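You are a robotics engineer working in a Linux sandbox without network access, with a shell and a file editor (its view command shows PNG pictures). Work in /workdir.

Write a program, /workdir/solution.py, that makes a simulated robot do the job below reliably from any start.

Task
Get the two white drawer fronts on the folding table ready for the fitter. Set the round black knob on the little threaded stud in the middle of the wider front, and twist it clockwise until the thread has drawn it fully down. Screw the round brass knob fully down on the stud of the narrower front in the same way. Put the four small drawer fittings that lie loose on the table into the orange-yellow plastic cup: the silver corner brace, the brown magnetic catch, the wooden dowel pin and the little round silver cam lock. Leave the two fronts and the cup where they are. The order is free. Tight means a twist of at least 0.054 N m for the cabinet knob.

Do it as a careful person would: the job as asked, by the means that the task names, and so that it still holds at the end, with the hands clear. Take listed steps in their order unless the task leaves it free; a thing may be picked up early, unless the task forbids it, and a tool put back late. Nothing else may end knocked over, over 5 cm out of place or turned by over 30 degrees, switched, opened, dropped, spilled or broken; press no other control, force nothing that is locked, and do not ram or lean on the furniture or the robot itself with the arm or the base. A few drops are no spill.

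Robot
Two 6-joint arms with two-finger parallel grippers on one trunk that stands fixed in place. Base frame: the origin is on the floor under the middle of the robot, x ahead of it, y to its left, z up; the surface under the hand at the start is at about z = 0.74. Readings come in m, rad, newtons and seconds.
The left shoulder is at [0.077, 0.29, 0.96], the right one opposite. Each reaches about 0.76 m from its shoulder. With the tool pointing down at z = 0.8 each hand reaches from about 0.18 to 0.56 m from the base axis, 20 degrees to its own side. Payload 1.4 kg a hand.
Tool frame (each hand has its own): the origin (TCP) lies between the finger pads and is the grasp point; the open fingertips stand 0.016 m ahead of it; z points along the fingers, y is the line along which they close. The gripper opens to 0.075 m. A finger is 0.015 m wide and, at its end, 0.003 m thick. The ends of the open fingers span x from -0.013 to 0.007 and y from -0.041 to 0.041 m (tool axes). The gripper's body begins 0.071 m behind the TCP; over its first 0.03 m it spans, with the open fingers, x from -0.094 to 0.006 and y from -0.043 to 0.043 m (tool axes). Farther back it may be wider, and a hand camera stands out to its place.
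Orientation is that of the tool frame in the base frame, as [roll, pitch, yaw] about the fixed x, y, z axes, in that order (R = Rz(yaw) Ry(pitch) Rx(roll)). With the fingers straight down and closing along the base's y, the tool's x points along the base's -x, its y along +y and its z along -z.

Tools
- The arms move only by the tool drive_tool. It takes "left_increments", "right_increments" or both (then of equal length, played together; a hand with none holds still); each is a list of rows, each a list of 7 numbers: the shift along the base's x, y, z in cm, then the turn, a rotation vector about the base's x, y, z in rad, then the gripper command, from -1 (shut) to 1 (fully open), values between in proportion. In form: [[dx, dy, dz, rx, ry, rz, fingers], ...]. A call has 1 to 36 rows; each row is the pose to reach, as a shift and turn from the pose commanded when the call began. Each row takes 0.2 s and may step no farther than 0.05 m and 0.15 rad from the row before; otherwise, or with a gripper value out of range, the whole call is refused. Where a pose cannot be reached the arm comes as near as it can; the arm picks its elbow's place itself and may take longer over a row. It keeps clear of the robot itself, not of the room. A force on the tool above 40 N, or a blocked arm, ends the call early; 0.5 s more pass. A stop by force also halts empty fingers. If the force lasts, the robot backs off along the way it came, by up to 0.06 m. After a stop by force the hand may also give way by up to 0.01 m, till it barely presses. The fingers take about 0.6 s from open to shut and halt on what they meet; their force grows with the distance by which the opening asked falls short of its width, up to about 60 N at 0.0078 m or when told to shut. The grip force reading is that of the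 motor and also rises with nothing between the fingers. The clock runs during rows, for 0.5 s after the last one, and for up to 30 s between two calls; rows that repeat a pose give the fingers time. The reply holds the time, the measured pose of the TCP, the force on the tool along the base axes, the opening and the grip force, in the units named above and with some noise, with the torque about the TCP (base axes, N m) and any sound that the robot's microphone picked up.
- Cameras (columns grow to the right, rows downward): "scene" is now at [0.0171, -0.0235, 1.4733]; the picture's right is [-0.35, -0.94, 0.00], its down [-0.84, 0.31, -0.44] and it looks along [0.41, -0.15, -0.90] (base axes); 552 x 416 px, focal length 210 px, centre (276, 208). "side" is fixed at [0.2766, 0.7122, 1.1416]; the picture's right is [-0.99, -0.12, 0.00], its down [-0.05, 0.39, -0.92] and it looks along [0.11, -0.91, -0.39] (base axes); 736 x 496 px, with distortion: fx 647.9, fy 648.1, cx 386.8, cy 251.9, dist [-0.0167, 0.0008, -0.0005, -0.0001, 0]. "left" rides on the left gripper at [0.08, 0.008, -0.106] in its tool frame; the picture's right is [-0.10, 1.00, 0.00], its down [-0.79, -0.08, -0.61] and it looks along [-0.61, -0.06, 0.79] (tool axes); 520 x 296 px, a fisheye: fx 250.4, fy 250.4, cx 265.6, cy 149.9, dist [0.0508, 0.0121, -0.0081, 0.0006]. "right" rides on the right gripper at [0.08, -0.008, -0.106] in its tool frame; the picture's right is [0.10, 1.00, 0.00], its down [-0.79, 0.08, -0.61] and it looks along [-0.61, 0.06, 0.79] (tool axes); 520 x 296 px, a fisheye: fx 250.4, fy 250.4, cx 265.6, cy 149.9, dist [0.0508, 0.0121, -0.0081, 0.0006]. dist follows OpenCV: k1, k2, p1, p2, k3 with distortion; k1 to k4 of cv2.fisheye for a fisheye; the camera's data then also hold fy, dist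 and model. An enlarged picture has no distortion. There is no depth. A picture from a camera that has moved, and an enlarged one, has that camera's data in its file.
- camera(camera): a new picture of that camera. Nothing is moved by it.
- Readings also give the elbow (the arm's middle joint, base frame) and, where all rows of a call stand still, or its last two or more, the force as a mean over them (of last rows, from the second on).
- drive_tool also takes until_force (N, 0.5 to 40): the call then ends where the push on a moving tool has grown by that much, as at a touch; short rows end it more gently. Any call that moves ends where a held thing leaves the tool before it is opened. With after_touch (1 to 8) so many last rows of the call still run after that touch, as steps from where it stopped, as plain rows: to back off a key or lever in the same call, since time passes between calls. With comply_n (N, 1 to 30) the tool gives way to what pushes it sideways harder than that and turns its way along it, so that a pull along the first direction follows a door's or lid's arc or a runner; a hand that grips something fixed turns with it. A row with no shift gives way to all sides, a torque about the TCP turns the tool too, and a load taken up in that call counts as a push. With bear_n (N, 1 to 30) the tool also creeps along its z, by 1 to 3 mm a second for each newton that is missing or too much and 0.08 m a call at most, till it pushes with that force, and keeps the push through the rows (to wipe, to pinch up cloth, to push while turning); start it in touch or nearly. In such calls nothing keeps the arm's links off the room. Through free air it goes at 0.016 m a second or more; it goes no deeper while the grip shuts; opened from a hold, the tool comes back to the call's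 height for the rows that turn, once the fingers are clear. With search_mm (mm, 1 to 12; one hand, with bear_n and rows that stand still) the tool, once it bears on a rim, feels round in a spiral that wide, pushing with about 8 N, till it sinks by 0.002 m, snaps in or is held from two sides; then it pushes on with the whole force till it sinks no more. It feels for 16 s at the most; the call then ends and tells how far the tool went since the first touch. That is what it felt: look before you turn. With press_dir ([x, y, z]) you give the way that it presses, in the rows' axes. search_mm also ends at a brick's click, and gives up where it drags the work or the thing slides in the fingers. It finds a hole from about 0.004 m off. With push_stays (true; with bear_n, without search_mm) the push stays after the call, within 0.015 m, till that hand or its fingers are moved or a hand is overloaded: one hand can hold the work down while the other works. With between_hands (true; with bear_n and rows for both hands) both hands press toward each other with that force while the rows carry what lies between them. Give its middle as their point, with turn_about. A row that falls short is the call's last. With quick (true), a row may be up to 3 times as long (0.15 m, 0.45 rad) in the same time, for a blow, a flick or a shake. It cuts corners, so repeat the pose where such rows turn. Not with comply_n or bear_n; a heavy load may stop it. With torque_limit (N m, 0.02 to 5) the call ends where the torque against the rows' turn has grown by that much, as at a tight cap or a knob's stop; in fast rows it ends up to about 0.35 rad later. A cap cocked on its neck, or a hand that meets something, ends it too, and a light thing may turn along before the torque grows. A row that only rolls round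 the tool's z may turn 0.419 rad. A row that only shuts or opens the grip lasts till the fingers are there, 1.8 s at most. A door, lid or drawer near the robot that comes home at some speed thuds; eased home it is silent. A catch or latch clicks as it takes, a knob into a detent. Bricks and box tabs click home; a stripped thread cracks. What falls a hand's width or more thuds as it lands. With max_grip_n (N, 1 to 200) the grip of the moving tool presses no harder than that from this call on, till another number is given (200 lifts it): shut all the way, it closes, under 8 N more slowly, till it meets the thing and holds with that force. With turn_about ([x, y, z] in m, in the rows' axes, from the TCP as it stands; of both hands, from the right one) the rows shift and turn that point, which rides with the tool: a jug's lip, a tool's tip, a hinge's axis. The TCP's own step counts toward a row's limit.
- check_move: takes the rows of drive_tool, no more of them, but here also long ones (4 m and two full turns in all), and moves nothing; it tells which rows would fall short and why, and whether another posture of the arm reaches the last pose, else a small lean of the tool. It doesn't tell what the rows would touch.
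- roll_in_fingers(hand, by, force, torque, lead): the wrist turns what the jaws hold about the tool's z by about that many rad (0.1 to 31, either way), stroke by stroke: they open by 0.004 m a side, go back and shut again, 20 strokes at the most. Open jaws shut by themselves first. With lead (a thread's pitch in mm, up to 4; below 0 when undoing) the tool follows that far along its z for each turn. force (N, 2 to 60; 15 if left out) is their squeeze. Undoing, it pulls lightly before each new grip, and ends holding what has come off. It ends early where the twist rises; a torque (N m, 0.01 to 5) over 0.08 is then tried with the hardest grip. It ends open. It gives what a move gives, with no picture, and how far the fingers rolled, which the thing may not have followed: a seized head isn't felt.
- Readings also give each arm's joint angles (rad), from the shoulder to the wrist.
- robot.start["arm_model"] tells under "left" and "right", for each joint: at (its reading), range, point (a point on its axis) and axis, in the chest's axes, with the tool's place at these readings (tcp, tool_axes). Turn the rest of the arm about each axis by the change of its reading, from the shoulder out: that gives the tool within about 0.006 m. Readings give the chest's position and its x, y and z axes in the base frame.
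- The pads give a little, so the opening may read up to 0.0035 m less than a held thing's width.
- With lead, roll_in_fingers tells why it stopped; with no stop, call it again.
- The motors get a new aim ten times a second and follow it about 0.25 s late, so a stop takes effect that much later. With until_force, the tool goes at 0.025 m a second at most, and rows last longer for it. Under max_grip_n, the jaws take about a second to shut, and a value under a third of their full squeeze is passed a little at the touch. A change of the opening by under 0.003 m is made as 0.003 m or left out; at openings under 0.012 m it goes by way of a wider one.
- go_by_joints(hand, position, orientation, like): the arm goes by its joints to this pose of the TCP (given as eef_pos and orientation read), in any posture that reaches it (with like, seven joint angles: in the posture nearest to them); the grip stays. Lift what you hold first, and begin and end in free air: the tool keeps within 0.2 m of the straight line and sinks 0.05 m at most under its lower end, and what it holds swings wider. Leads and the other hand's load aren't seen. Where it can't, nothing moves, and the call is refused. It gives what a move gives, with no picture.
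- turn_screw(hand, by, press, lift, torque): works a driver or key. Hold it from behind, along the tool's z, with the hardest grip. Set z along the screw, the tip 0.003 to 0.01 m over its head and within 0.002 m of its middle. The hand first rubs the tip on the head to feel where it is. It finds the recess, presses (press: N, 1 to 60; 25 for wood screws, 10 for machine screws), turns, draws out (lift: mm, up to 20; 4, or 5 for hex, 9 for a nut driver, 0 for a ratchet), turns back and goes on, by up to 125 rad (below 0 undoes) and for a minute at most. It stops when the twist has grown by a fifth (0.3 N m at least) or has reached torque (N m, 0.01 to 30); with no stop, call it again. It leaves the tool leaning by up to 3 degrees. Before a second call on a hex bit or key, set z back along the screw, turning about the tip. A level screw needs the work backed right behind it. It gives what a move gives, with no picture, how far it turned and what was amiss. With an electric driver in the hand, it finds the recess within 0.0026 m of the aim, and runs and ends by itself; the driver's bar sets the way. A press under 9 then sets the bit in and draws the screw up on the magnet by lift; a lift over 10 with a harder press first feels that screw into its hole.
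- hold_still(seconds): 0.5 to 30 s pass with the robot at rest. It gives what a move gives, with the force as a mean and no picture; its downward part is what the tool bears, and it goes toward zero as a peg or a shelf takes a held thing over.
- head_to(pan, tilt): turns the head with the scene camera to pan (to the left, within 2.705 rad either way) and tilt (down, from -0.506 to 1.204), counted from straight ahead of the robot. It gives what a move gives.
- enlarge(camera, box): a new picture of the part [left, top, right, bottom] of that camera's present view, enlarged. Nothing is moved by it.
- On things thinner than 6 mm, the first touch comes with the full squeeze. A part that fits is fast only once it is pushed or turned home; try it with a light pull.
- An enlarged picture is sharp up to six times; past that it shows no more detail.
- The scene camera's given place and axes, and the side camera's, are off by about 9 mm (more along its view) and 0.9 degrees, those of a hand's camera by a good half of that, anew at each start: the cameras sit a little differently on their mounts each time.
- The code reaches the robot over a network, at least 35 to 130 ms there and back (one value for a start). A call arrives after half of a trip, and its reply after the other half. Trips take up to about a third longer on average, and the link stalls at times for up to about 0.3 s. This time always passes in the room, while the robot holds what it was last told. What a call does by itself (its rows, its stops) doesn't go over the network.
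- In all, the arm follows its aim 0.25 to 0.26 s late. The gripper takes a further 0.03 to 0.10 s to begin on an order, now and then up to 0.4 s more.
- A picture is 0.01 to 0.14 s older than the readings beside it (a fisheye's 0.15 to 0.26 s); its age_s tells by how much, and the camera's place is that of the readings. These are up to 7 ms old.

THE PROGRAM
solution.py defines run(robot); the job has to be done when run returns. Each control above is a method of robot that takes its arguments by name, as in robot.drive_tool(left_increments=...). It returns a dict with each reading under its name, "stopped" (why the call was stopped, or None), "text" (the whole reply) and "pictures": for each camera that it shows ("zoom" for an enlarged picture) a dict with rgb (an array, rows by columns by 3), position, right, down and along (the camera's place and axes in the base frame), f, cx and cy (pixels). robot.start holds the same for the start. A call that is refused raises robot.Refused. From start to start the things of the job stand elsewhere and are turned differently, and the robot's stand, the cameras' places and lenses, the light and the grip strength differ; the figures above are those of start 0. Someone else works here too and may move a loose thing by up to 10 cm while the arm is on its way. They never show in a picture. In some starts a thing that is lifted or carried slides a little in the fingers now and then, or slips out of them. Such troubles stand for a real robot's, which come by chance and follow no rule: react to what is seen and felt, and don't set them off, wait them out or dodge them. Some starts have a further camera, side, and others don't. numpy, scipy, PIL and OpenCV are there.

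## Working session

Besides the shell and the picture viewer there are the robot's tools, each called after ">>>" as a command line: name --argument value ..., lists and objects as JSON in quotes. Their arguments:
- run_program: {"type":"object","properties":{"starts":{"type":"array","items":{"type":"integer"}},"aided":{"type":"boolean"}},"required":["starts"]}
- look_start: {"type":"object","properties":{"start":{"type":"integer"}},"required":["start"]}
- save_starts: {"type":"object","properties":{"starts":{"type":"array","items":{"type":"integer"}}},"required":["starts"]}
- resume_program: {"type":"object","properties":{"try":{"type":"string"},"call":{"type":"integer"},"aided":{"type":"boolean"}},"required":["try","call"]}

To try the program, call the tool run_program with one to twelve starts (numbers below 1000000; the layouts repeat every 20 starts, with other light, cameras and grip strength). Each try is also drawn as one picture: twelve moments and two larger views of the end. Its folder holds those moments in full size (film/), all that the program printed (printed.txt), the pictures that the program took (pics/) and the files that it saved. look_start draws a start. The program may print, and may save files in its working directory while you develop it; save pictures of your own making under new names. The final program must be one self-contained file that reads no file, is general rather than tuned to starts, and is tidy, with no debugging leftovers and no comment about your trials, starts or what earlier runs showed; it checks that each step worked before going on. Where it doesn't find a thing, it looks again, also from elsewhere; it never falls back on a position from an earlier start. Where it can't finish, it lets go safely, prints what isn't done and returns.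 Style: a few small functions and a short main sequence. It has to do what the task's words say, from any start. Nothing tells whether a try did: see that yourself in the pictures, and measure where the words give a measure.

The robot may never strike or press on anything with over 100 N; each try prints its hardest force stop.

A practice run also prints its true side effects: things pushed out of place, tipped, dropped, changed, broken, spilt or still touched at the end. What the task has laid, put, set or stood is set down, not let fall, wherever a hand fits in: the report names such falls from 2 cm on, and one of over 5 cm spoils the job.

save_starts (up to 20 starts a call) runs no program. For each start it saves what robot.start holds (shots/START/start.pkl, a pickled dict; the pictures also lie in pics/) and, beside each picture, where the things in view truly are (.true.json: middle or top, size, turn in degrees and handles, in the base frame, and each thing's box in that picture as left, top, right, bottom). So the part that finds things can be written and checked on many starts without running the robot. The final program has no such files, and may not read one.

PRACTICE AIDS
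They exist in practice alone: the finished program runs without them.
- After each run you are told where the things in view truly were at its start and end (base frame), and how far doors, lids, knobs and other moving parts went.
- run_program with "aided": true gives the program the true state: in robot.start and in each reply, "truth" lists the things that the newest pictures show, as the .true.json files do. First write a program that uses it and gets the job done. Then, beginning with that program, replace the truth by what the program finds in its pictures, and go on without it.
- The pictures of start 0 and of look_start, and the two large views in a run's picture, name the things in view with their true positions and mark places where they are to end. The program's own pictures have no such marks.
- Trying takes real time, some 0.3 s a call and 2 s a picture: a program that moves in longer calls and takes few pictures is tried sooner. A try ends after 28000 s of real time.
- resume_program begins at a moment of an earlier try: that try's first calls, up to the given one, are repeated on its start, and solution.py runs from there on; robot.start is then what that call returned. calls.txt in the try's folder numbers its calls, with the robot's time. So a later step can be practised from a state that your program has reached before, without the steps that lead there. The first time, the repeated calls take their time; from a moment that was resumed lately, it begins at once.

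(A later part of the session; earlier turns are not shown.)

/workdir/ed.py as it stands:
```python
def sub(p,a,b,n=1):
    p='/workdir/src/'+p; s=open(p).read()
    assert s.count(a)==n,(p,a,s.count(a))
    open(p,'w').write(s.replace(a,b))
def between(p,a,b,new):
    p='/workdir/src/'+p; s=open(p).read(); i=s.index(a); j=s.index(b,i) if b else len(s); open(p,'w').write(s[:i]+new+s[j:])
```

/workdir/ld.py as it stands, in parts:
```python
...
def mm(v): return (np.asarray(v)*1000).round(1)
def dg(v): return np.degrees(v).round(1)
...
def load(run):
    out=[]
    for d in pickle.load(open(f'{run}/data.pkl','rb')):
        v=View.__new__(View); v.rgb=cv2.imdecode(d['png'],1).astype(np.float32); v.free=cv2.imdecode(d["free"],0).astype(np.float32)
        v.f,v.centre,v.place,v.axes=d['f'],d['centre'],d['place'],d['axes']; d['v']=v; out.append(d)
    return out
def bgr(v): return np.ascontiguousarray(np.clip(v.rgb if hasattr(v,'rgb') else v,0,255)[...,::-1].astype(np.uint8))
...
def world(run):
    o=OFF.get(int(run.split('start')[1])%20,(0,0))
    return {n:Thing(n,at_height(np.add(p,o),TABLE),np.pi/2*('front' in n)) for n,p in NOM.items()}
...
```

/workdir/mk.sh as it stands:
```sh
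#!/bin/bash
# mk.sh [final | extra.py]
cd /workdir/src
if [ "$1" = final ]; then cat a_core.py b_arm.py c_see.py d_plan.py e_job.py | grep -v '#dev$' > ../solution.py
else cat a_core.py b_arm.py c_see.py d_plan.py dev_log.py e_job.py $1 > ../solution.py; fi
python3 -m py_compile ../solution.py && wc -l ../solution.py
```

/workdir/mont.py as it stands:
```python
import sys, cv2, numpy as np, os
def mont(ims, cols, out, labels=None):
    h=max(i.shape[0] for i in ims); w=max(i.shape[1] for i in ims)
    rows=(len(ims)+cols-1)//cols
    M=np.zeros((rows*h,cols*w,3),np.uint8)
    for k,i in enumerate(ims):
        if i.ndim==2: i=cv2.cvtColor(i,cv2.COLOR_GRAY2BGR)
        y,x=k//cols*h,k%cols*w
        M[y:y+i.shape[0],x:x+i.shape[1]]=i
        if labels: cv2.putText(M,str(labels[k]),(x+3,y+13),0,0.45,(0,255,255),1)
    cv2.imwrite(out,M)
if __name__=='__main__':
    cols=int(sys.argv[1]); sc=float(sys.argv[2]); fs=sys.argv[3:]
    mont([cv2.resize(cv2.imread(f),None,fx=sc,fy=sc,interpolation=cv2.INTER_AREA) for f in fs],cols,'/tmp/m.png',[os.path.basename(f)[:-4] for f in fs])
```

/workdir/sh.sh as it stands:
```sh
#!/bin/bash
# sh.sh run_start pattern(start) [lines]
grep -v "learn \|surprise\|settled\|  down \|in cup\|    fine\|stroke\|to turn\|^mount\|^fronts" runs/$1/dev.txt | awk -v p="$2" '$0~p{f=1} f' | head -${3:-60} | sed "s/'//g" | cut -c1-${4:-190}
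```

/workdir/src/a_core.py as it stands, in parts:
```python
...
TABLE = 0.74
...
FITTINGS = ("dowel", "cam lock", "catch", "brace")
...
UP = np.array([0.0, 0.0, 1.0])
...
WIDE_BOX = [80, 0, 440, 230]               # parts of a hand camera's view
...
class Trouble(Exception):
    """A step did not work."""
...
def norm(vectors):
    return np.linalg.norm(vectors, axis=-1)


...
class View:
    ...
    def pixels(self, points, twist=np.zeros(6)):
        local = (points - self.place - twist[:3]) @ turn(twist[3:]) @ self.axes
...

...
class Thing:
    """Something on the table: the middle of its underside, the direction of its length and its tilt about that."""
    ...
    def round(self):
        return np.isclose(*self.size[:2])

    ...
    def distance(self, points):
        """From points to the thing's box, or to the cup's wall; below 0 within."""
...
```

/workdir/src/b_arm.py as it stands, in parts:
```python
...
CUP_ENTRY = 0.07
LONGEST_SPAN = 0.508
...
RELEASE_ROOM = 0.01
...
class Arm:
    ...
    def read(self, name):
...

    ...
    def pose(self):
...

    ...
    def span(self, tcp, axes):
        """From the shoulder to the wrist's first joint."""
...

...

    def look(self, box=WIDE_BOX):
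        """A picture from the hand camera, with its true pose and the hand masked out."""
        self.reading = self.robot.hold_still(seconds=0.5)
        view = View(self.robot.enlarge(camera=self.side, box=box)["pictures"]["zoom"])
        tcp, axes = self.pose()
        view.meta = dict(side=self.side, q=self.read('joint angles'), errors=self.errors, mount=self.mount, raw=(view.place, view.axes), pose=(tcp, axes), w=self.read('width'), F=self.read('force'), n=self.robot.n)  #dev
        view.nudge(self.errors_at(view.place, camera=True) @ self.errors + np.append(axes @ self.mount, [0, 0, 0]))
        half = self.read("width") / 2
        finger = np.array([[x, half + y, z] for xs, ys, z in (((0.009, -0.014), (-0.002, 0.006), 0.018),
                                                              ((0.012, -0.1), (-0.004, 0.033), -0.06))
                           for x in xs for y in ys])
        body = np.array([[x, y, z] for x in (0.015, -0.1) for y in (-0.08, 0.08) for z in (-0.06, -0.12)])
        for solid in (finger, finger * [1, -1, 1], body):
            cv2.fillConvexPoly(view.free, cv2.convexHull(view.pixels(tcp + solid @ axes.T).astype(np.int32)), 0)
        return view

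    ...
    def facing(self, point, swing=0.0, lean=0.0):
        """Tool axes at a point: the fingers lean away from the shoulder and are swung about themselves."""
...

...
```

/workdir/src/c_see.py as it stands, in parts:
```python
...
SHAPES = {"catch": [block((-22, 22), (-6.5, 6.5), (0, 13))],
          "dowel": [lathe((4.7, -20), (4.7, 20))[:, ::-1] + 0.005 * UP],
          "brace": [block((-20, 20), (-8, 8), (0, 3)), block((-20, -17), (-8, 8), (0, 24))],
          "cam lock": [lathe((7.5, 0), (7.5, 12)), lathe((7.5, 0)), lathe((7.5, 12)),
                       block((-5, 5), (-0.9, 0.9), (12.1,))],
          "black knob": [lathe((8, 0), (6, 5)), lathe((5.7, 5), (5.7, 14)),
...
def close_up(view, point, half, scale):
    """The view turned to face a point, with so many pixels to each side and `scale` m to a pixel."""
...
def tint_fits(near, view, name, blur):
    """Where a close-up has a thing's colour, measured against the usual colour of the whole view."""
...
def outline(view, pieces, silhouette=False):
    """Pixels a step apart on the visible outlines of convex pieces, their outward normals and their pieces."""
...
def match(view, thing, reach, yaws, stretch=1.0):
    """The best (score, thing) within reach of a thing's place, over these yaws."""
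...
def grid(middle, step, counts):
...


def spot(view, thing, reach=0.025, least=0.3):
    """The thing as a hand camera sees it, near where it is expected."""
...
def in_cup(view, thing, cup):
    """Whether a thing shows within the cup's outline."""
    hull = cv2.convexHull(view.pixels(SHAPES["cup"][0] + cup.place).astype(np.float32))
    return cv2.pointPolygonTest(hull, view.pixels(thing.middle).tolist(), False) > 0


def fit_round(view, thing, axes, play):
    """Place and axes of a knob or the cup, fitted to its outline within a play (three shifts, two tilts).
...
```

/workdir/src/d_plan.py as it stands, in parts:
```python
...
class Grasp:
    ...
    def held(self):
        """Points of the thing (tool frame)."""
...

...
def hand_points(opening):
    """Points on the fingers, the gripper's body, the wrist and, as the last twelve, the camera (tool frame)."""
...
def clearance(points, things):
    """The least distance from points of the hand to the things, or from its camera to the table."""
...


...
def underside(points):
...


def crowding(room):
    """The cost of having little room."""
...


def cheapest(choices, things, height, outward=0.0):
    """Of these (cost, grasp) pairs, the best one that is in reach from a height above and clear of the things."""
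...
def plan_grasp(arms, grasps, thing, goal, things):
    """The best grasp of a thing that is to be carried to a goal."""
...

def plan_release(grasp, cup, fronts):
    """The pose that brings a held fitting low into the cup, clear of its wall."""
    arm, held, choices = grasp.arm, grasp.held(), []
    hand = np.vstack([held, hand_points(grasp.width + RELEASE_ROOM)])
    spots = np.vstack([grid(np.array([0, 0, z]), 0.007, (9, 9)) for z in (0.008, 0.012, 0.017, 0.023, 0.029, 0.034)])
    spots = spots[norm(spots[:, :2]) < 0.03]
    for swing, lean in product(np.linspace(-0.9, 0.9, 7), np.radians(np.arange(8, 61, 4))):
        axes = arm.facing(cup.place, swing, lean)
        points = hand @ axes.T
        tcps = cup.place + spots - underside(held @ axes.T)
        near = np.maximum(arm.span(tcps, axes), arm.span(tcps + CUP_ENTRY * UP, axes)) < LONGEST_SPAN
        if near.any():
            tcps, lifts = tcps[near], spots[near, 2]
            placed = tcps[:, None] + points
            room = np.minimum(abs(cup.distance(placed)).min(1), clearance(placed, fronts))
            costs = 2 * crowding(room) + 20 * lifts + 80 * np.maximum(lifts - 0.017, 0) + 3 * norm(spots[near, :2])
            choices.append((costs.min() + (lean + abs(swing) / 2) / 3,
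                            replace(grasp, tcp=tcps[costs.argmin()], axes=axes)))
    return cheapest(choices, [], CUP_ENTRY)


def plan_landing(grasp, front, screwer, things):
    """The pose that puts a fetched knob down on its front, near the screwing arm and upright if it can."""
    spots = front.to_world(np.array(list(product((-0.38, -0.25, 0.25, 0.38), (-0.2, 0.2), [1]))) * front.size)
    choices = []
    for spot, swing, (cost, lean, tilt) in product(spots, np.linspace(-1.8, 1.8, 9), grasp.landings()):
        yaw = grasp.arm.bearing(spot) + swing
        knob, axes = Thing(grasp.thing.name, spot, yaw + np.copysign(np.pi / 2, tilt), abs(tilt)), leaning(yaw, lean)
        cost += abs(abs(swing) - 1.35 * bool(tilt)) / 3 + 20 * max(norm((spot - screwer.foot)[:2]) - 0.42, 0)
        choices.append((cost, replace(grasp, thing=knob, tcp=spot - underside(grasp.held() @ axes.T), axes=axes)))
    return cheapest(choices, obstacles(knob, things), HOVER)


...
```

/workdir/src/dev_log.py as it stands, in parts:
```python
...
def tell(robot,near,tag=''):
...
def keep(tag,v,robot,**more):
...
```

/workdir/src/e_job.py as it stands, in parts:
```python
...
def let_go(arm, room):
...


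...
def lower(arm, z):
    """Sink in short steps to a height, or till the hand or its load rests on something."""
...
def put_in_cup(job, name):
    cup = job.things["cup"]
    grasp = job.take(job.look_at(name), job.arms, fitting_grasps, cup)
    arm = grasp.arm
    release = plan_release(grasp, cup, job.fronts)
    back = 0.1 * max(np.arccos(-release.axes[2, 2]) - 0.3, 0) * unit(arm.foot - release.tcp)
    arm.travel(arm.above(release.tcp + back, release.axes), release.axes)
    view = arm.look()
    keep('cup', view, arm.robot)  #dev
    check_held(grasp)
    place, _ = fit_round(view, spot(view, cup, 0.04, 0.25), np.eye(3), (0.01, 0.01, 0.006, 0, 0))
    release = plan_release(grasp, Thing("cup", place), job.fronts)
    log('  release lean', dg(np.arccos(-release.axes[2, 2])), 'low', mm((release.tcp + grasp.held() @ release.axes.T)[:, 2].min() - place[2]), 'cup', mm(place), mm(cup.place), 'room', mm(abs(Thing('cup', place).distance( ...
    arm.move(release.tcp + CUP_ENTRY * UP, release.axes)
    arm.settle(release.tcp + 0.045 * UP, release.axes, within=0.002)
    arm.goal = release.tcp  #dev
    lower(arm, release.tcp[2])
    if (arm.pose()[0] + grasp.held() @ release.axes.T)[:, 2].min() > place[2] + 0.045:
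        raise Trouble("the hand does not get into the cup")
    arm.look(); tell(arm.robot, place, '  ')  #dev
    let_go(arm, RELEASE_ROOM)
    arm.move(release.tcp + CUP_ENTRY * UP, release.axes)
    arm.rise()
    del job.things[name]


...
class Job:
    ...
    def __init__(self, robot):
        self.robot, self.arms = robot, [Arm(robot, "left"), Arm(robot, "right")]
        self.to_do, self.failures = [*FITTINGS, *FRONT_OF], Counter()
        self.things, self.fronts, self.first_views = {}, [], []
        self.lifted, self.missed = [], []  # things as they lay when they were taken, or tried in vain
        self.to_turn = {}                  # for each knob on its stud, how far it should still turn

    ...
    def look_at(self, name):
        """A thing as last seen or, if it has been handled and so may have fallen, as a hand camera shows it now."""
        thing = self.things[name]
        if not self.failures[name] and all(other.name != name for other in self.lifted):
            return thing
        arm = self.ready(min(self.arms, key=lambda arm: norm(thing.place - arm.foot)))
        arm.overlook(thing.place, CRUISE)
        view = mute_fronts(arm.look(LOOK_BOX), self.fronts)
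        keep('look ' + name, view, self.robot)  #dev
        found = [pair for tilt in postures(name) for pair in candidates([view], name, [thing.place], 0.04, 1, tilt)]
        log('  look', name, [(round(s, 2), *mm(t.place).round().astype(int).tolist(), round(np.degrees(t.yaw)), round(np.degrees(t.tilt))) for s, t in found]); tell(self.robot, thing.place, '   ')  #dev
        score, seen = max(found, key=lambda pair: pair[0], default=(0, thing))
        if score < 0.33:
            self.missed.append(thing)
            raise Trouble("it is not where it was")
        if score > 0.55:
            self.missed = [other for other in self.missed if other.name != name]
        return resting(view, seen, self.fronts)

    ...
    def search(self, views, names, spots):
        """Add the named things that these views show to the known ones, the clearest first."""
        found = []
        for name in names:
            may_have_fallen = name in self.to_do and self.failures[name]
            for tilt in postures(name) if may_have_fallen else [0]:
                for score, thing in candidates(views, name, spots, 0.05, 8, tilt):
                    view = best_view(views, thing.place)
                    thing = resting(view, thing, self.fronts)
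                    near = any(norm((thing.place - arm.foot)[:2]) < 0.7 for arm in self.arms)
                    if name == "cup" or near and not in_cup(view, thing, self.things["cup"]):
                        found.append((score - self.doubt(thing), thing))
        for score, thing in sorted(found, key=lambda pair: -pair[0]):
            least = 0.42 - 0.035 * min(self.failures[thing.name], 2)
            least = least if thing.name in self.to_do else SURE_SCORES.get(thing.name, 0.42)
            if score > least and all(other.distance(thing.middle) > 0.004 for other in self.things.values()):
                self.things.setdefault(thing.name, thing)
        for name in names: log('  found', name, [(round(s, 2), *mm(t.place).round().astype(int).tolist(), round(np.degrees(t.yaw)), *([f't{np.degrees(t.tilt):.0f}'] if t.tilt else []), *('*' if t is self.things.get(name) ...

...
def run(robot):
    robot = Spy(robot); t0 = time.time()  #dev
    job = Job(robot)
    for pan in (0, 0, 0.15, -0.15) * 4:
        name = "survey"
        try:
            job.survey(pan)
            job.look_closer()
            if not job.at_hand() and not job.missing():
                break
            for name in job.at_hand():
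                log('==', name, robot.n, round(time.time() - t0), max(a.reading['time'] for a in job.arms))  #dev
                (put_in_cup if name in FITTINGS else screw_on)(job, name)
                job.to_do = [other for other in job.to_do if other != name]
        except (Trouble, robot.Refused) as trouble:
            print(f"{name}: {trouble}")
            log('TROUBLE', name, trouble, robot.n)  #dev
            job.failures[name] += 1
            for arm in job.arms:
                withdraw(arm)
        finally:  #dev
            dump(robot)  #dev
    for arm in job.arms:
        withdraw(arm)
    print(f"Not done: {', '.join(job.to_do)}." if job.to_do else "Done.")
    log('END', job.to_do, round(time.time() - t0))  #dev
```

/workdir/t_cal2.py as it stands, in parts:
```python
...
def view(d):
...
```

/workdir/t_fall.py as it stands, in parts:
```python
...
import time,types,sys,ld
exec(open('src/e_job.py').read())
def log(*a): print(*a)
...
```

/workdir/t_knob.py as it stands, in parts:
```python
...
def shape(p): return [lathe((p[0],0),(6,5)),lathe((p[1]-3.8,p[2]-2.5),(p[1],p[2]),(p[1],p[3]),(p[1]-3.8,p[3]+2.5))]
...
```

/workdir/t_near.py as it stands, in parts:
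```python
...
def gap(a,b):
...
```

```bash
cd /workdir && cat > t_x.py <<'EOF'
from ld import *
D=load('runs/020_start176')
S=[d for d in D if d['tag'] in('dowel','cup','look dowel')]
ims=[cv2.resize(bgr(d['v']),(330,300)) for d in S]
mont(ims,5,'/tmp/m.png',[f"{d['n']} {d['tag']}" for d in S])
EOF
python3 t_x.py; ./sh.sh 020_start176 "TROUBLE dowel out of reach 335" 40 200 | grep -v found
```

```text
TROUBLE dowel out of reach 335
== dowel 345 1029 669.2
  look dowel [(0.82, 543, -46, 740, 175, 0)]
    # 367 [(dowel , [0.53, -0.054, 0.745], -5.0, 0, 0.74)]
  grasp right [551.  -46.7 756.9] z [28.5 -2.4] y [ 4.8 57.1  0. ] 23.5 tilt 0.0
   spot dowel 0.86 [ 1.2 -1.6] 174.0
   spot dowel 0.75 [ 2.  -0.8] 174.0
  touch 5.3 lean 30.0 off [-6.5  0.4 -0.2]
  gripped # 383 t 753.8 tcp [547.6 -49.1 762.2] z [28.5 -2.8] j6 0.454 F [-3.  -2.7  1.5] T [ 0.07 -0.06  0.  ] w 0.0081 37.0
   spot cup 0.76 [ 2.4 -0.7] 0.0
   round cup [-2.9 -1.3  5.4] [0. 0.] 0.91
  release lean 8.0 low 8.0 cup [ 494.7 -135.5  745.4] [ 495.3 -133.6  740. ] room 8.6
   # 405 [(corner, [0.506, -0.141, 0.75], 38.0, 0, 0.744), (parts , [0.49, -0.141, 0.77], 5.0, 0, 0.74), (magnet, [0.488, -0.13, 0.75], 31.0, 0, 0.744), (dowel , [0.476, -0.141, 0.769], 21.0, 22, 0.75
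END [] 1259
```

View /tmp/m.png

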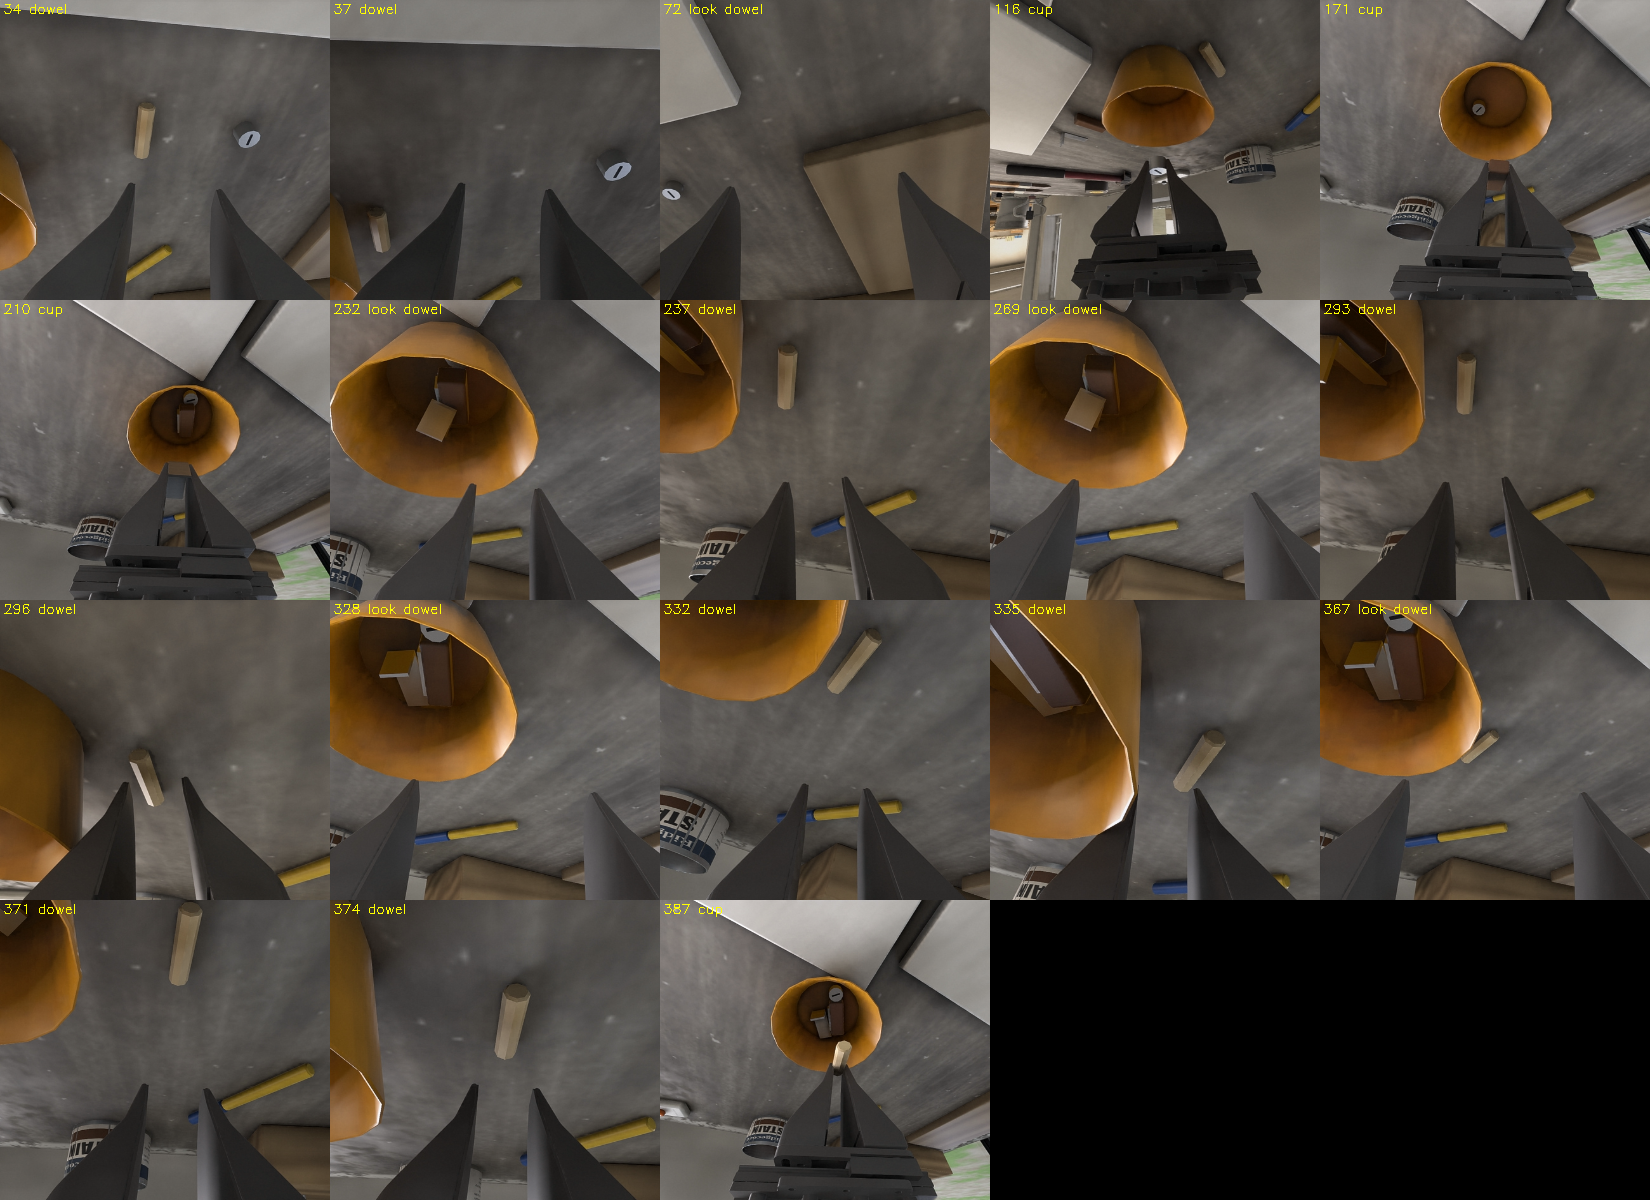

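```bash
cd /workdir && cat > t_x.py <<'EOF'
from ld import *
import ld
def log(*a): print(*a)
ld.log=log
D=load('runs/020_start176')
ims=[]
for d in D:
    if d['tag']=='cup' and d['n'] in(171,210):
        v=d['v']; im=bgr(v); T=[t for t in d['truth'] if 'cup' in t['name']][0]; print(T['centre'],mm(v.place),d['meta']['pose'][0])
        cup=Thing('cup',np.array([.5147,-.1043,TABLE]))
        s=spot(v,cup,.04,.25); p,_=fit_round(v,s,np.eye(3),(0.01, 0.01, 0.006, 0, 0))
        for P,c in((cup.place,(0,255,0)),(s.place,(255,0,0)),(p,(0,0,255))):
            for u in v.pixels(SHAPES['cup'][0]+P): cv2.circle(im,tuple(int(x) for x in u),1,c,-1)
        ims.append(cv2.resize(im,None,fx=1.4,fy=1.4))
        near=close_up(v,cup.middle,120,.0015); ims.append(cv2.resize(np.dstack([tint_fits(near,v,'cup',0.002/.0015)*255]*3).astype(np.uint8)//2+bgr(near)//2,ims[-1].shape[1::-1]))
mont(ims,2,'/tmp/m.png',['']*4)
EOF
python3 t_x.py
```

```text
[0.51, -0.11, 0.77] [ 426.5 -152.5  948.4] [ 0.501 -0.107  0.856]
   spot cup 0.32 [-33.1  -3.5] 0.0
   round cup [  9.   -6.7 -24.5] [0. 0.] 0.66
[0.495, -0.114, 0.77] [ 428.1 -159.3  955.4] [ 0.505 -0.112  0.866]
   spot cup 0.71 [-7.1  1.4] 0.0
   round cup [-3.7 -2.1  6.8] [0. 0.] 0.81
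```

View /tmp/m.png

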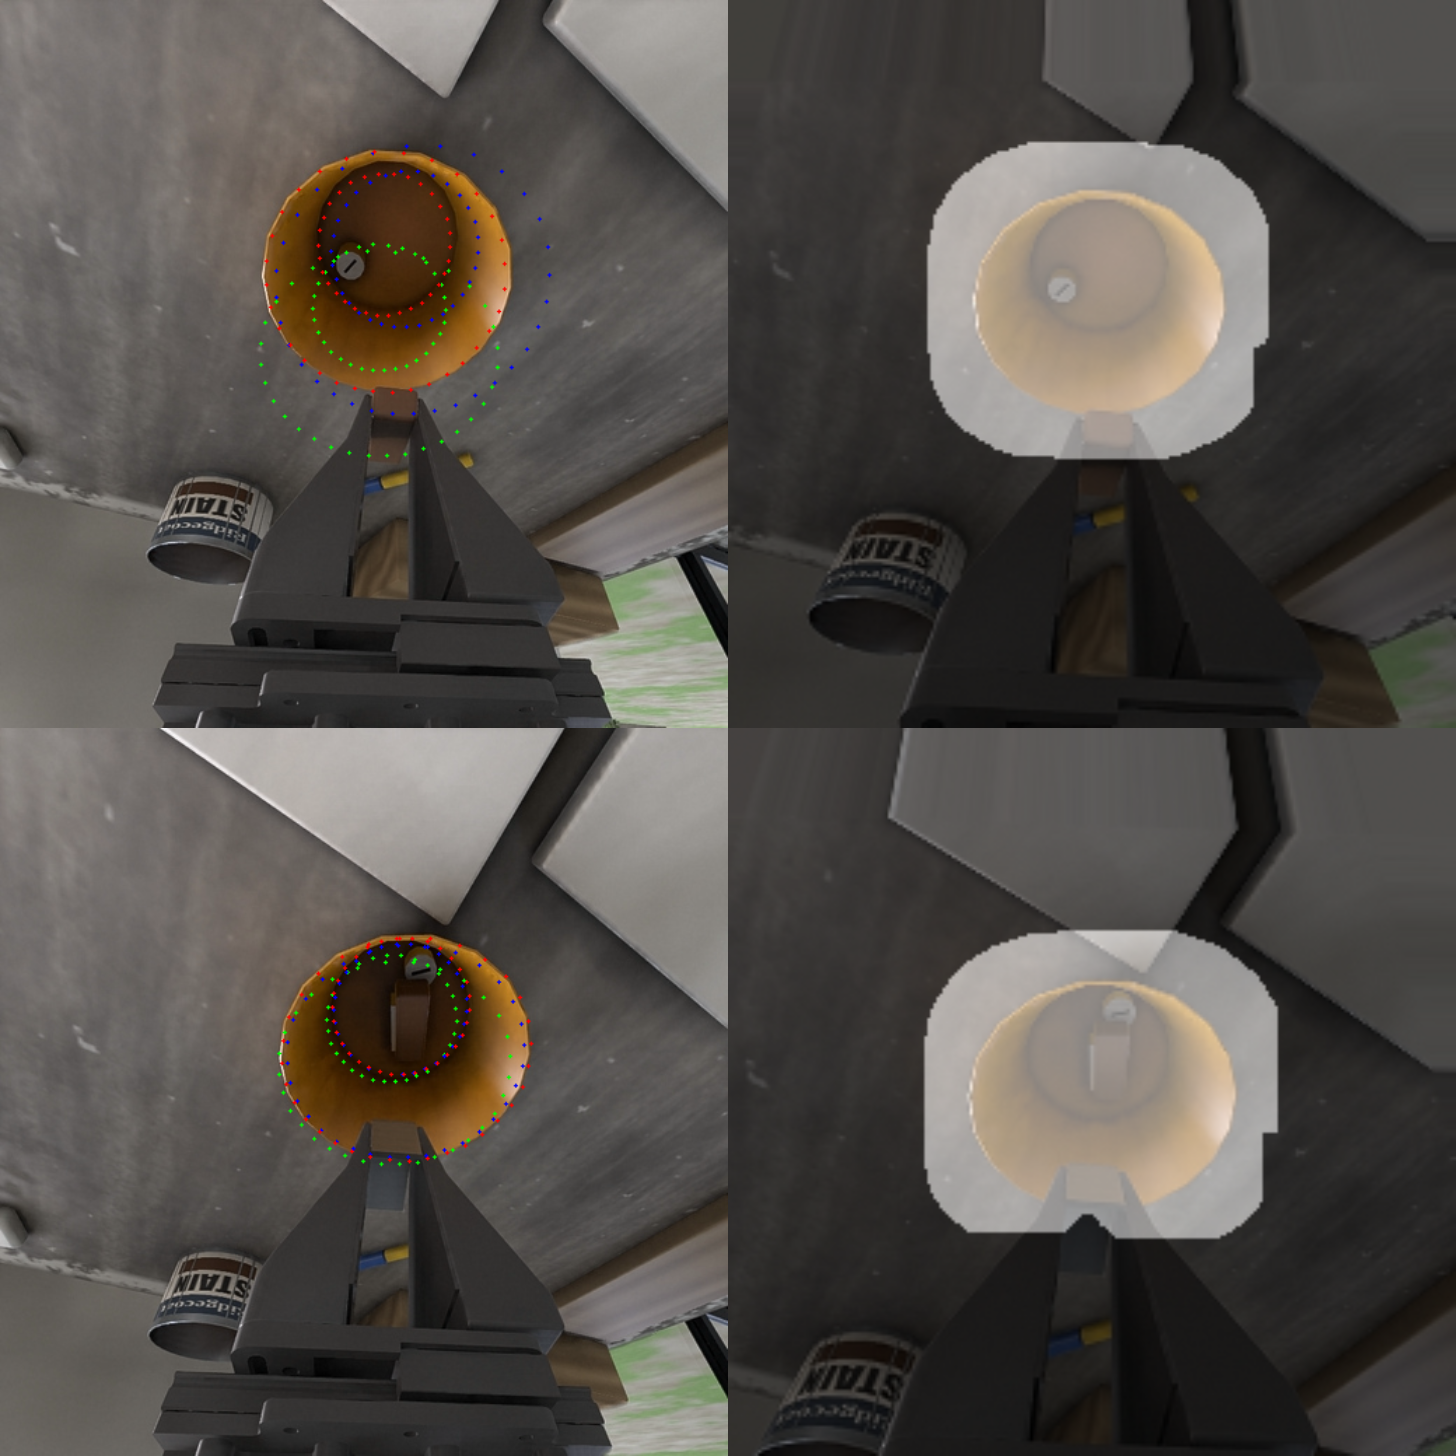

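```bash
cd /workdir && sed -n 164,176p runs/020_start176/calls.txt | cut -c1-260; grep -n "# 16[5-9]\|# 17[0-9]" runs/020_start176/dev.txt | cut -c1-220; ls runs/020_start176/ runs/020_start176/pics | head -30; cat > t_x.py <<'EOF'
from ld import *
D=load('runs/020_start176')
for d in D:
    if d['tag']=='cup':
        m=d['meta']; print(d['n'],m['side'],m['q'],mm(m['pose'][0]),dg(m['pose'][1][:2,2]),m['F'],mm(m['raw'][0]),mm(d['v'].place), (m['raw'][0]-m['pose'][0])@m['pose'][1], (d['v'].place-m['pose'][0])@m['pose'][1])
EOF
python3 t_x.py
```

```text
164 327.9 s drive_tool
165 330.3 s drive_tool
166 331.5 s drive_tool
167 334.3 s drive_tool
168 336.5 s drive_tool
169 342.4 s drive_tool
170 343.5 s hold_still
171 343.5 s enlarge
172 350.9 s drive_tool
173 352.6 s drive_tool
174 354.8 s drive_tool
175 355.9 s drive_tool
176 357.1 s drive_tool
113:  down 1.0 1.1 # 165 t 330.3 tcp [ 476.2 -230.1  762.4] z [24.2 17.9] j6 -0.213 F [-0.9 -0.2  5.3] T [-0.07  0.05  0.  ] w 0.0419 0.0
115:  gripped # 167 t 334.3 tcp [ 477.3 -231.6  760.1] z [24.4 17.7] j6 -0.215 F [-2.7 -0.1  1.9] T [ 0.   -0.02  0.01] w 0.0156 20.7
120:  in cup [ 1.5 -0.2 43.5] # 175 t 355.9 tcp [ 477.3 -116.6  805.4] z [7.3 3.1] j6 -0.105 F [-1.8 -0.2  0.8] T [-0.08  0.02 -0.08] w 0.0153 25.7
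121:  in cup [ 3.4  0.5 41.1] # 176 t 357.1 tcp [ 479.2 -115.8  802.9] z [7.6 3.3] j6 -0.105 F [-1.1 -0.7  0.8] T [-0.04  0.   -0.02] w 0.0153 25.7
122:  in cup [ 3.7  0.6 36. ] # 177 t 358.3 tcp [ 479.5 -115.8  797.9] z [7.6 3.3] j6 -0.105 F [-0.9 -0.1  0.7] T [ 0.    0.   -0.03] w 0.0153 26.0
123:  in cup [ 2.2 -0.2 31.7] # 178 t 359.5 tcp [ 477.9 -116.6  793.5] z [7.2 3.1] j6 -0.105 F [-2.6 -0.7  0.7] T [-0.05  0.04 -0.05] w 0.0153 25.8
124:  in cup [ 4.2  0.9 29.2] # 179 t 360.8 tcp [ 480.  -115.5  791. ] z [7.7 3.3] j6 -0.105 F [-0.3  0.2  1.6] T [-0.03  0.02 -0.01] w 0.0153 24.9
runs/020_start176/:
calls.txt
data.pkl
dev.txt
film
film.png
pics
printed.txt
solution.py
start.pkl

runs/020_start176/pics:
000_left.json
000_left.png
000_right.json
000_right.png
000_scene.json
000_scene.png
000_side.json
000_side.png
005_zoom.json
005_zoom.png
006_zoom.json
006_zoom.png
008_zoom.json
008_zoom.png
009_zoom.json
009_zoom.png
010_zoom.json
010_zoom.png
116 left [0.716 0.92  0.    1.077 0.52  1.539 0.012] [494.3 -88.5 868.8] [ 27.5 -24.9] [-3.4  4.6  0.8] [407.1   4.8 893.3] [404.7   4.7 902.7] [ 0.081  0.012 -0.101] [ 0.076  0.01  -0.109]
171 right [ 0.403  1.199  0.     0.459  1.449  1.567 -0.106] [ 500.8 -106.9  855.6] [6.  2.9] [11.1  4.3 -1.2] [ 434.1 -163.   956.2] [ 426.5 -152.5  948.4] [ 0.071 -0.024 -0.11 ] [ 0.075 -0.012 -0.102]
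210 right [ 0.387  1.131  0.     0.555  1.389  1.562 -0.119] [ 505.4 -112.4  865.5] [7.8 3.7] [-2.8 -0.3 -0.3] [ 435.3 -169.8  962.6] [ 428.1 -159.3  955.4] [ 0.071 -0.024 -0.109] [ 0.075 -0.012 -0.102]
387 right [ 0.368  0.967  0.     0.841  1.264  1.566 -0.091] [ 493.1 -126.7  872.2] [8.1 3.5] [ 0.4  0.  -0.9] [ 418.3 -181.4  968.4] [ 413.7 -170.1  961.4] [ 0.073 -0.024 -0.109] [ 0.075 -0.012 -0.102]
```

```bash
cd /workdir && cat > t_far.py <<'EOF'
from t_near import *
rng=np.random.default_rng(int(sys.argv[2])); N=0; bad=0
while N<int(sys.argv[1]):
    st=rng.integers(20); W=world(f'start{st}')
    for t in W.values(): t.place=t.place+[0.007,0,0]
    m=rng.choice([*FITTINGS,'cup']); a=rng.uniform(0,7); W[m].place=W[m].place+rng.uniform(.05,.1)*np.array([np.cos(a),np.sin(a),0]); W[m].yaw+=rng.uniform(-.15,.15)
    g,who=min((gap(o,W[m]),o.name) for o in W.values() if o is not W[m])
    if g<0.002: continue
    N+=1
    d=min(norm((W[m].place-a.foot)[:2]) for a in arms)
    if d<.6: continue
    try:
        for n in ([m] if m!='cup' else ['brace','dowel']):
            V={k:t for k,t in W.items() if k not in FITTINGS or k==n}
            g=plan_grasp(arms,fitting_grasps,W[n],W['cup'].place,V)
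            p=plan_release(g,W['cup'],[W['wide front'],W['narrow front']])
            pts=p.tcp+np.vstack([g.held(),hand_points(g.width+.01)])@p.axes.T
            if m=='cup' and abs(W['cup'].distance(pts)).min()<.003: print('   tight',st,n,mm(W[m].place)[:2],mm(abs(W['cup'].distance(pts)).min()),mm(pts[:,2].min()-TABLE))
    except Trouble as e: bad+=1; print(st,m,n,mm(W[m].place)[:2],round(d,3),e,flush=True)
print(bad,N)
EOF
time python3 t_far.py 400 1; cat t_moves.py | head -30; python3 - <<'EOF'
import glob,re,numpy as np
z=[];sp=[]
for f in glob.glob('/workdir/runs/01[1279]_*/dev.txt'):
    L=open(f).read().split('\n')
    for i,l in enumerate(L):
        m=re.match(r'\s+round cup \[(.*?)\]',l)
        if m: z.append(float(m.group(1).split()[2]))
        m=re.match(r'\s+spot (dowel|cam lock|catch|brace) (\S+) \[(.*?)\]',l)
        if m and 'grasp' in L[i-1]+L[i-2]+L[i-3] and 'spot' not in L[i-1]: sp.append((np.hypot(*map(float,m.group(3).split())),float(m.group(2)),f[14:27],m.group(1)))
print(np.percentile(z,[0,1,5,50,95,99,100]),len(z)); sp.sort(); print([round(s[0],1) for s in sp[::20]],sp[-10:])
EOF
```

```text
12 catch catch [733.  -63.2] 0.713 there is no clear way to it
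   tight 11 brace [716.6  62.9] 0.3 3.1
   tight 12 brace [668.4  98.3] 0.8 3.1
   tight 15 brace [702.7  -7.4] 2.7 15.8
   tight 11 brace [707.9  -6.8] 1.2 12.1
   tight 11 dowel [707.9  -6.8] 3.0 16.7
4 dowel dowel [677.  -30.3] 0.673 there is no clear way to it
11 catch catch [729.9 -30.2] 0.722 there is no clear way to it
   tight 12 brace [705.4  -0.6] 2.3 29.1
   tight 1 brace [709.5  52.2] 1.2 18.2
12 catch catch [722.1 -39.7] 0.711 there is no clear way to it
   tight 15 brace [716.5  -9.8] 2.2 26.1
   tight 12 brace [747.8  24.4] 0.1 3.1
   tight 12 dowel [747.8  24.4] 1.2 18.6
   tight 1 brace [680.   97.7] 0.8 3.2
   tight 1 brace [676.  108.5] 0.8 3.2
11 catch catch [723.7 -39.9] 0.713 there is no clear way to it
4 dowel dowel [679.3 -14. ] 0.682 there is no clear way to it
11 catch catch [722.6 -20.3] 0.719 there is no clear way to it
   tight 11 brace [719.4  39.6] 0.8 12.1
   tight 1 brace [666.8  87.8] 2.5 24.8
   tight 1 brace [653.6 103.5] 2.6 24.8
7 400
from ld import *
TN={'corner brace':'brace','magnetic catch':'catch','dowel pin':'dowel','cam lock':'cam lock','parts cup':'cup','deep drawer front':'wide front','small drawer front':'narrow front'}
for f in sorted(glob.glob('runs/0[01][0-9]_*/data.pkl')):
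    run=os.path.dirname(f)
    if run[5:8] in('013','016','018'): continue
    W=world(run); done=set()
    for d in pickle.load(open(f,'rb')):
        for t in d.get('truth') or []:
            n=TN.get(t['name'])
            if n and n not in done and t['tilt']<5 and t['centre'][2]<(0.7475 if n in FITTINGS else 0.772) and norm(np.array(t['centre'][:2])-W[n].place[:2])>0.025:
                done.add(n); th=Thing(n,at_height(t['centre'],TABLE),np.radians(t['yaw'])); dc=norm((th.place-W['cup'].place)[:2])
                if n in FITTINGS and dc<0.04: continue
                s=th.size/2; ring=th.to_world([[a*s[0],b*s[1],.005] for a in np.linspace(-1,1,21) for b in np.linspace(-1,1,21)]) if n!='cup' else th.place+lathe((54,5))
                gaps={m:(norm((ring-o.place)[:,:2]).min()-.054 if m=='cup' else o.distance(ring).min()) for m,o in W.items() if m!=n}
                print(run[5:],n,mm(th.place-W[n].place)[:2].round(),t['yaw'],{m:round(g*1000) for m,g in gaps.items() if g<0.045})
[-6.5    0.092  0.9    3.6    5.7    7.     7.9  ] 187
[np.float64(0.5), np.float64(2.4), np.float64(2.9), np.float64(3.2), np.float64(3.5), np.float64(3.9), np.float64(4.3), np.float64(4.9), np.float64(5.6), np.float64(6.8), np.float64(9.2)] [(np.float64(11.182575731914362), 0.44, '017_start103/', 'brace'), (np.float64(11.6619037896906), 0.83, '019_start154/', 'dowel'), (np.float64(11.806777714516354), 0.28, '012_start72/d', 'brace'), (np.float64(11.901260437449473), 0.39, '019_start154/', 'cam lock'), (np.float64(12.557467897629682), 0.52, '011_start51/d', 'catch'), (np.float64(14.081193131265547), 0.61, '011_start51/d', 'catch'), (np.float64(14.798986451781081), 0.47, '012_start61/d', 'catch'), (np.float64(19.98499437077729), 0.34, '012_start73/d', 'catch'), (np.float64(21.06418761785035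), 0.46, '017_start103/', 'brace'), (np.float64(33.71364708838247), 0.08, '012_start73/d', 'catch')]
real	6m40.544s
user	5m33.971s
sys	1m6.543s
```

```bash
cd /workdir && cat > /tmp/e1.py <<'EOF'
import sys; sys.path.insert(0,'/workdir')
from ed import *
sub('b_arm.py','''    def look(self, box=WIDE_BOX):
        """A picture from the hand camera, with its true pose and the hand masked out."""
        self.reading = self.robot.hold_still(seconds=0.5)
''','''    def come_to_rest(self):
        for _ in range(5):
            before, self.reading = self.read("joint angles"), self.robot.hold_still(seconds=0.5)
            log('    rest', abs(self.read("joint angles") - before).max().round(4)) if abs(self.read("joint angles") - before).max() > 0.004 else 0  #dev
            if abs(self.read("joint angles") - before).max() < 0.008:
                break

    def look(self, box=WIDE_BOX):
        """A picture from the hand camera, with its true pose and the hand masked out."""
        self.come_to_rest()
''')
sub('c_see.py','''    """Whether a thing shows within the cup's outline."""
    hull = cv2.convexHull(view.pixels(SHAPES["cup"][0] + cup.place).astype(np.float32))
''','''    """Whether a thing shows within the cup's outline, so that it is in the cup or hidden by it."""
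    hull = cv2.convexHull(view.pixels(SHAPES["cup"][0] + cup.place).astype(np.float32))
''')
sub('e_job.py','''        keep('look ' + name, view, self.robot)  #dev
''','''        keep('look ' + name, view, self.robot)  #dev
        if in_cup(view, thing, self.things["cup"]):
            return thing
''')
sub('e_job.py','''    place, _ = fit_round(view, spot(view, cup, 0.04, 0.25), np.eye(3), (0.01, 0.01, 0.006, 0, 0))
    release = plan_release(grasp, Thing("cup", place), job.fronts)
''','''    place, _ = fit_round(view, spot(view, cup, 0.04, 0.25), np.eye(3), (0.01, 0.01, 0.006, 0, 0))
    if abs(place[2] - TABLE) > 0.016:
        raise Trouble("the cup is not where it was")
    release = plan_release(grasp, Thing("cup", place), job.fronts, job.filled)
''')
sub('e_job.py','''    release = plan_release(grasp, cup, job.fronts)
''','''    release = plan_release(grasp, cup, job.fronts, job.filled)
''')
sub('e_job.py','''    lower(arm, release.tcp[2])
    if (arm.pose()[0] + grasp.held() @ release.axes.T)[:, 2].min() > place[2] + 0.045:
        raise Trouble("the hand does not get into the cup")
    arm.look(); tell(arm.robot, place, '  ')  #dev
    let_go(arm, RELEASE_ROOM)
''','''    lower(arm, release.tcp[2])
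    put = arm.pose()[0] + underside(grasp.held() @ release.axes.T) - place
    if put[2] > 0.045:
        raise Trouble("the hand does not get into the cup")
    arm.look(); tell(arm.robot, place, '  ')  #dev
    let_go(arm, RELEASE_ROOM)
    job.filled.append(put)
''')
sub('e_job.py','''        self.to_turn = {}  ''','''        self.filled = []                   # where in the cup fittings were put
        self.to_turn = {}  ''')
sub('e_job.py','< 0.7 for arm in self.arms','< 0.72 for arm in self.arms')
between('d_plan.py','def plan_release','def plan_landing','''def plan_release(grasp, cup, fronts, filled):
    """The pose that brings a held fitting low into the cup, clear of its wall and beside the places filled."""
    arm, held, choices = grasp.arm, grasp.held(), []
    hand = np.vstack([held, hand_points(grasp.width + RELEASE_ROOM)])
    spots = np.vstack([grid(z * UP, 0.007, (9, 9)) for z in (0.008, 0.012, 0.017, 0.023, 0.029, 0.034)])
    spots = spots[norm(spots[:, :2]) < 0.03]
    costs = 20 * spots[:, 2] + 80 * np.maximum(spots[:, 2] - 0.017, 0) + 3 * norm(spots[:, :2])
    costs += sum(10 * np.maximum(0.018 - norm((spots - other)[:, :2]), 0) for other in filled)
    for swing, lean in product(np.linspace(-0.9, 0.9, 7), np.radians(np.arange(8, 61, 4))):
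        axes = arm.facing(cup.place, swing, lean)
        tcps = cup.place + spots - underside(held @ axes.T)
        near = np.maximum(arm.span(tcps, axes), arm.span(tcps + CUP_ENTRY * UP, axes)) < LONGEST_SPAN
        if near.any():
            placed = tcps[near, None] + hand @ axes.T
            totals = costs[near] + 2 * crowding(np.minimum(abs(cup.distance(placed)).min(1), clearance(placed, fronts)))
            choices.append((totals.min() + (lean + abs(swing) / 2) / 3,
                            replace(grasp, tcp=tcps[near][totals.argmin()], axes=axes)))
    return cheapest(choices, [], CUP_ENTRY)


''')
EOF
python3 /tmp/e1.py; cat > t_x.py <<'EOF'
from t_near import *
for st in (0,7,11,4,16,1):
    W=world(f'start{st}'); print(st); filled=[]
    for t in W.values(): t.place=t.place+[0.006,0,0]
    for n in FITTINGS:
        g=plan_grasp(arms,fitting_grasps,W[n],W['cup'].place,W); t=time.time()
        p=plan_release(g,W['cup'],[W['wide front'],W['narrow front']],filled)
        pts=p.tcp+np.vstack([g.held(),hand_points(g.width+.01)])@p.axes.T
        filled.append(p.tcp+underside(g.held()@p.axes.T)-W['cup'].place)
        print(' ',n,g.arm.side,mm(filled[-1]),'lean',dg(np.arccos(-p.axes[2,2])),'room',mm(abs(W['cup'].distance(pts)).min()),mm(clearance(pts,[W['wide front'],W['narrow front']])),round(time.time()-t,1)); del W[n]
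EOF
python3 t_x.py
```

```text
0
  dowel left [0. 0. 8.] lean 28.0 room 9.0 42.6 3.4
  cam lock left [14. -7.  8.] lean 32.0 room 10.4 38.8 3.7
  catch right [ 0. 14.  8.] lean 28.0 room 8.2 46.1 3.1
  brace right [ 7.  7. 17.] lean 28.0 room 9.8 50.1 3.4
7
  dowel right [-7.  0.  8.] lean 16.0 room 13.5 38.4 4.3
  cam lock left [ 21. -14.  17.] lean 48.0 room 6.9 9.9 2.4
  catch right [7. 0. 8.] lean 20.0 room 10.3 49.1 4.1
  brace right [7. 7. 8.] lean 20.0 room 8.1 50.6 4.3
11
  dowel left [14. -7. 17.] lean 48.0 room 6.4 13.6 1.9
  cam lock left [14. -7. 23.] lean 48.0 room 7.1 16.0 2.2
  catch right [ 7.  7. 34.] lean 56.0 room 9.6 9.6 0.9
  brace right [14. 14. 34.] lean 56.0 room 6.6 6.1 1.1
4
  dowel right [0. 0. 8.] lean 28.0 room 10.5 45.2 3.1
  cam lock left [  7. -14.  34.] lean 56.0 room 6.6 5.8 1.2
  catch right [7. 0. 8.] lean 28.0 room 8.8 49.3 2.9
  brace right [28.  7.  8.] lean 32.0 room 7.3 39.0 3.2
16
  dowel left [ 7. -7.  8.] lean 36.0 room 8.4 33.9 2.6
  cam lock left [ 14. -14.  12.] lean 40.0 room 9.3 23.8 3.1
  catch right [-7.  0.  8.] lean 8.0 room 10.0 35.4 4.5
  brace right [0. 7. 8.] lean 8.0 room 8.8 46.7 4.4
1
  dowel left [  7. -14.   8.] lean 36.0 room 8.2 30.6 2.7
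  cam lock left [14. -7.  8.] lean 36.0 room 8.8 29.7 3.0
  catch right [ 7.  7. 23.] lean 44.0 room 9.3 29.1 1.7
  brace right [14.  7. 23.] lean 44.0 room 6.1 25.9 1.8
```

```bash
cd /workdir && python3 - <<'EOF'
from ed import *
sub('e_job.py','except (Trouble, robot.Refused) as trouble:','except (Trouble, ValueError, robot.Refused) as trouble:')
EOF
./mk.sh
```

```text
1443 ../solution.py
```

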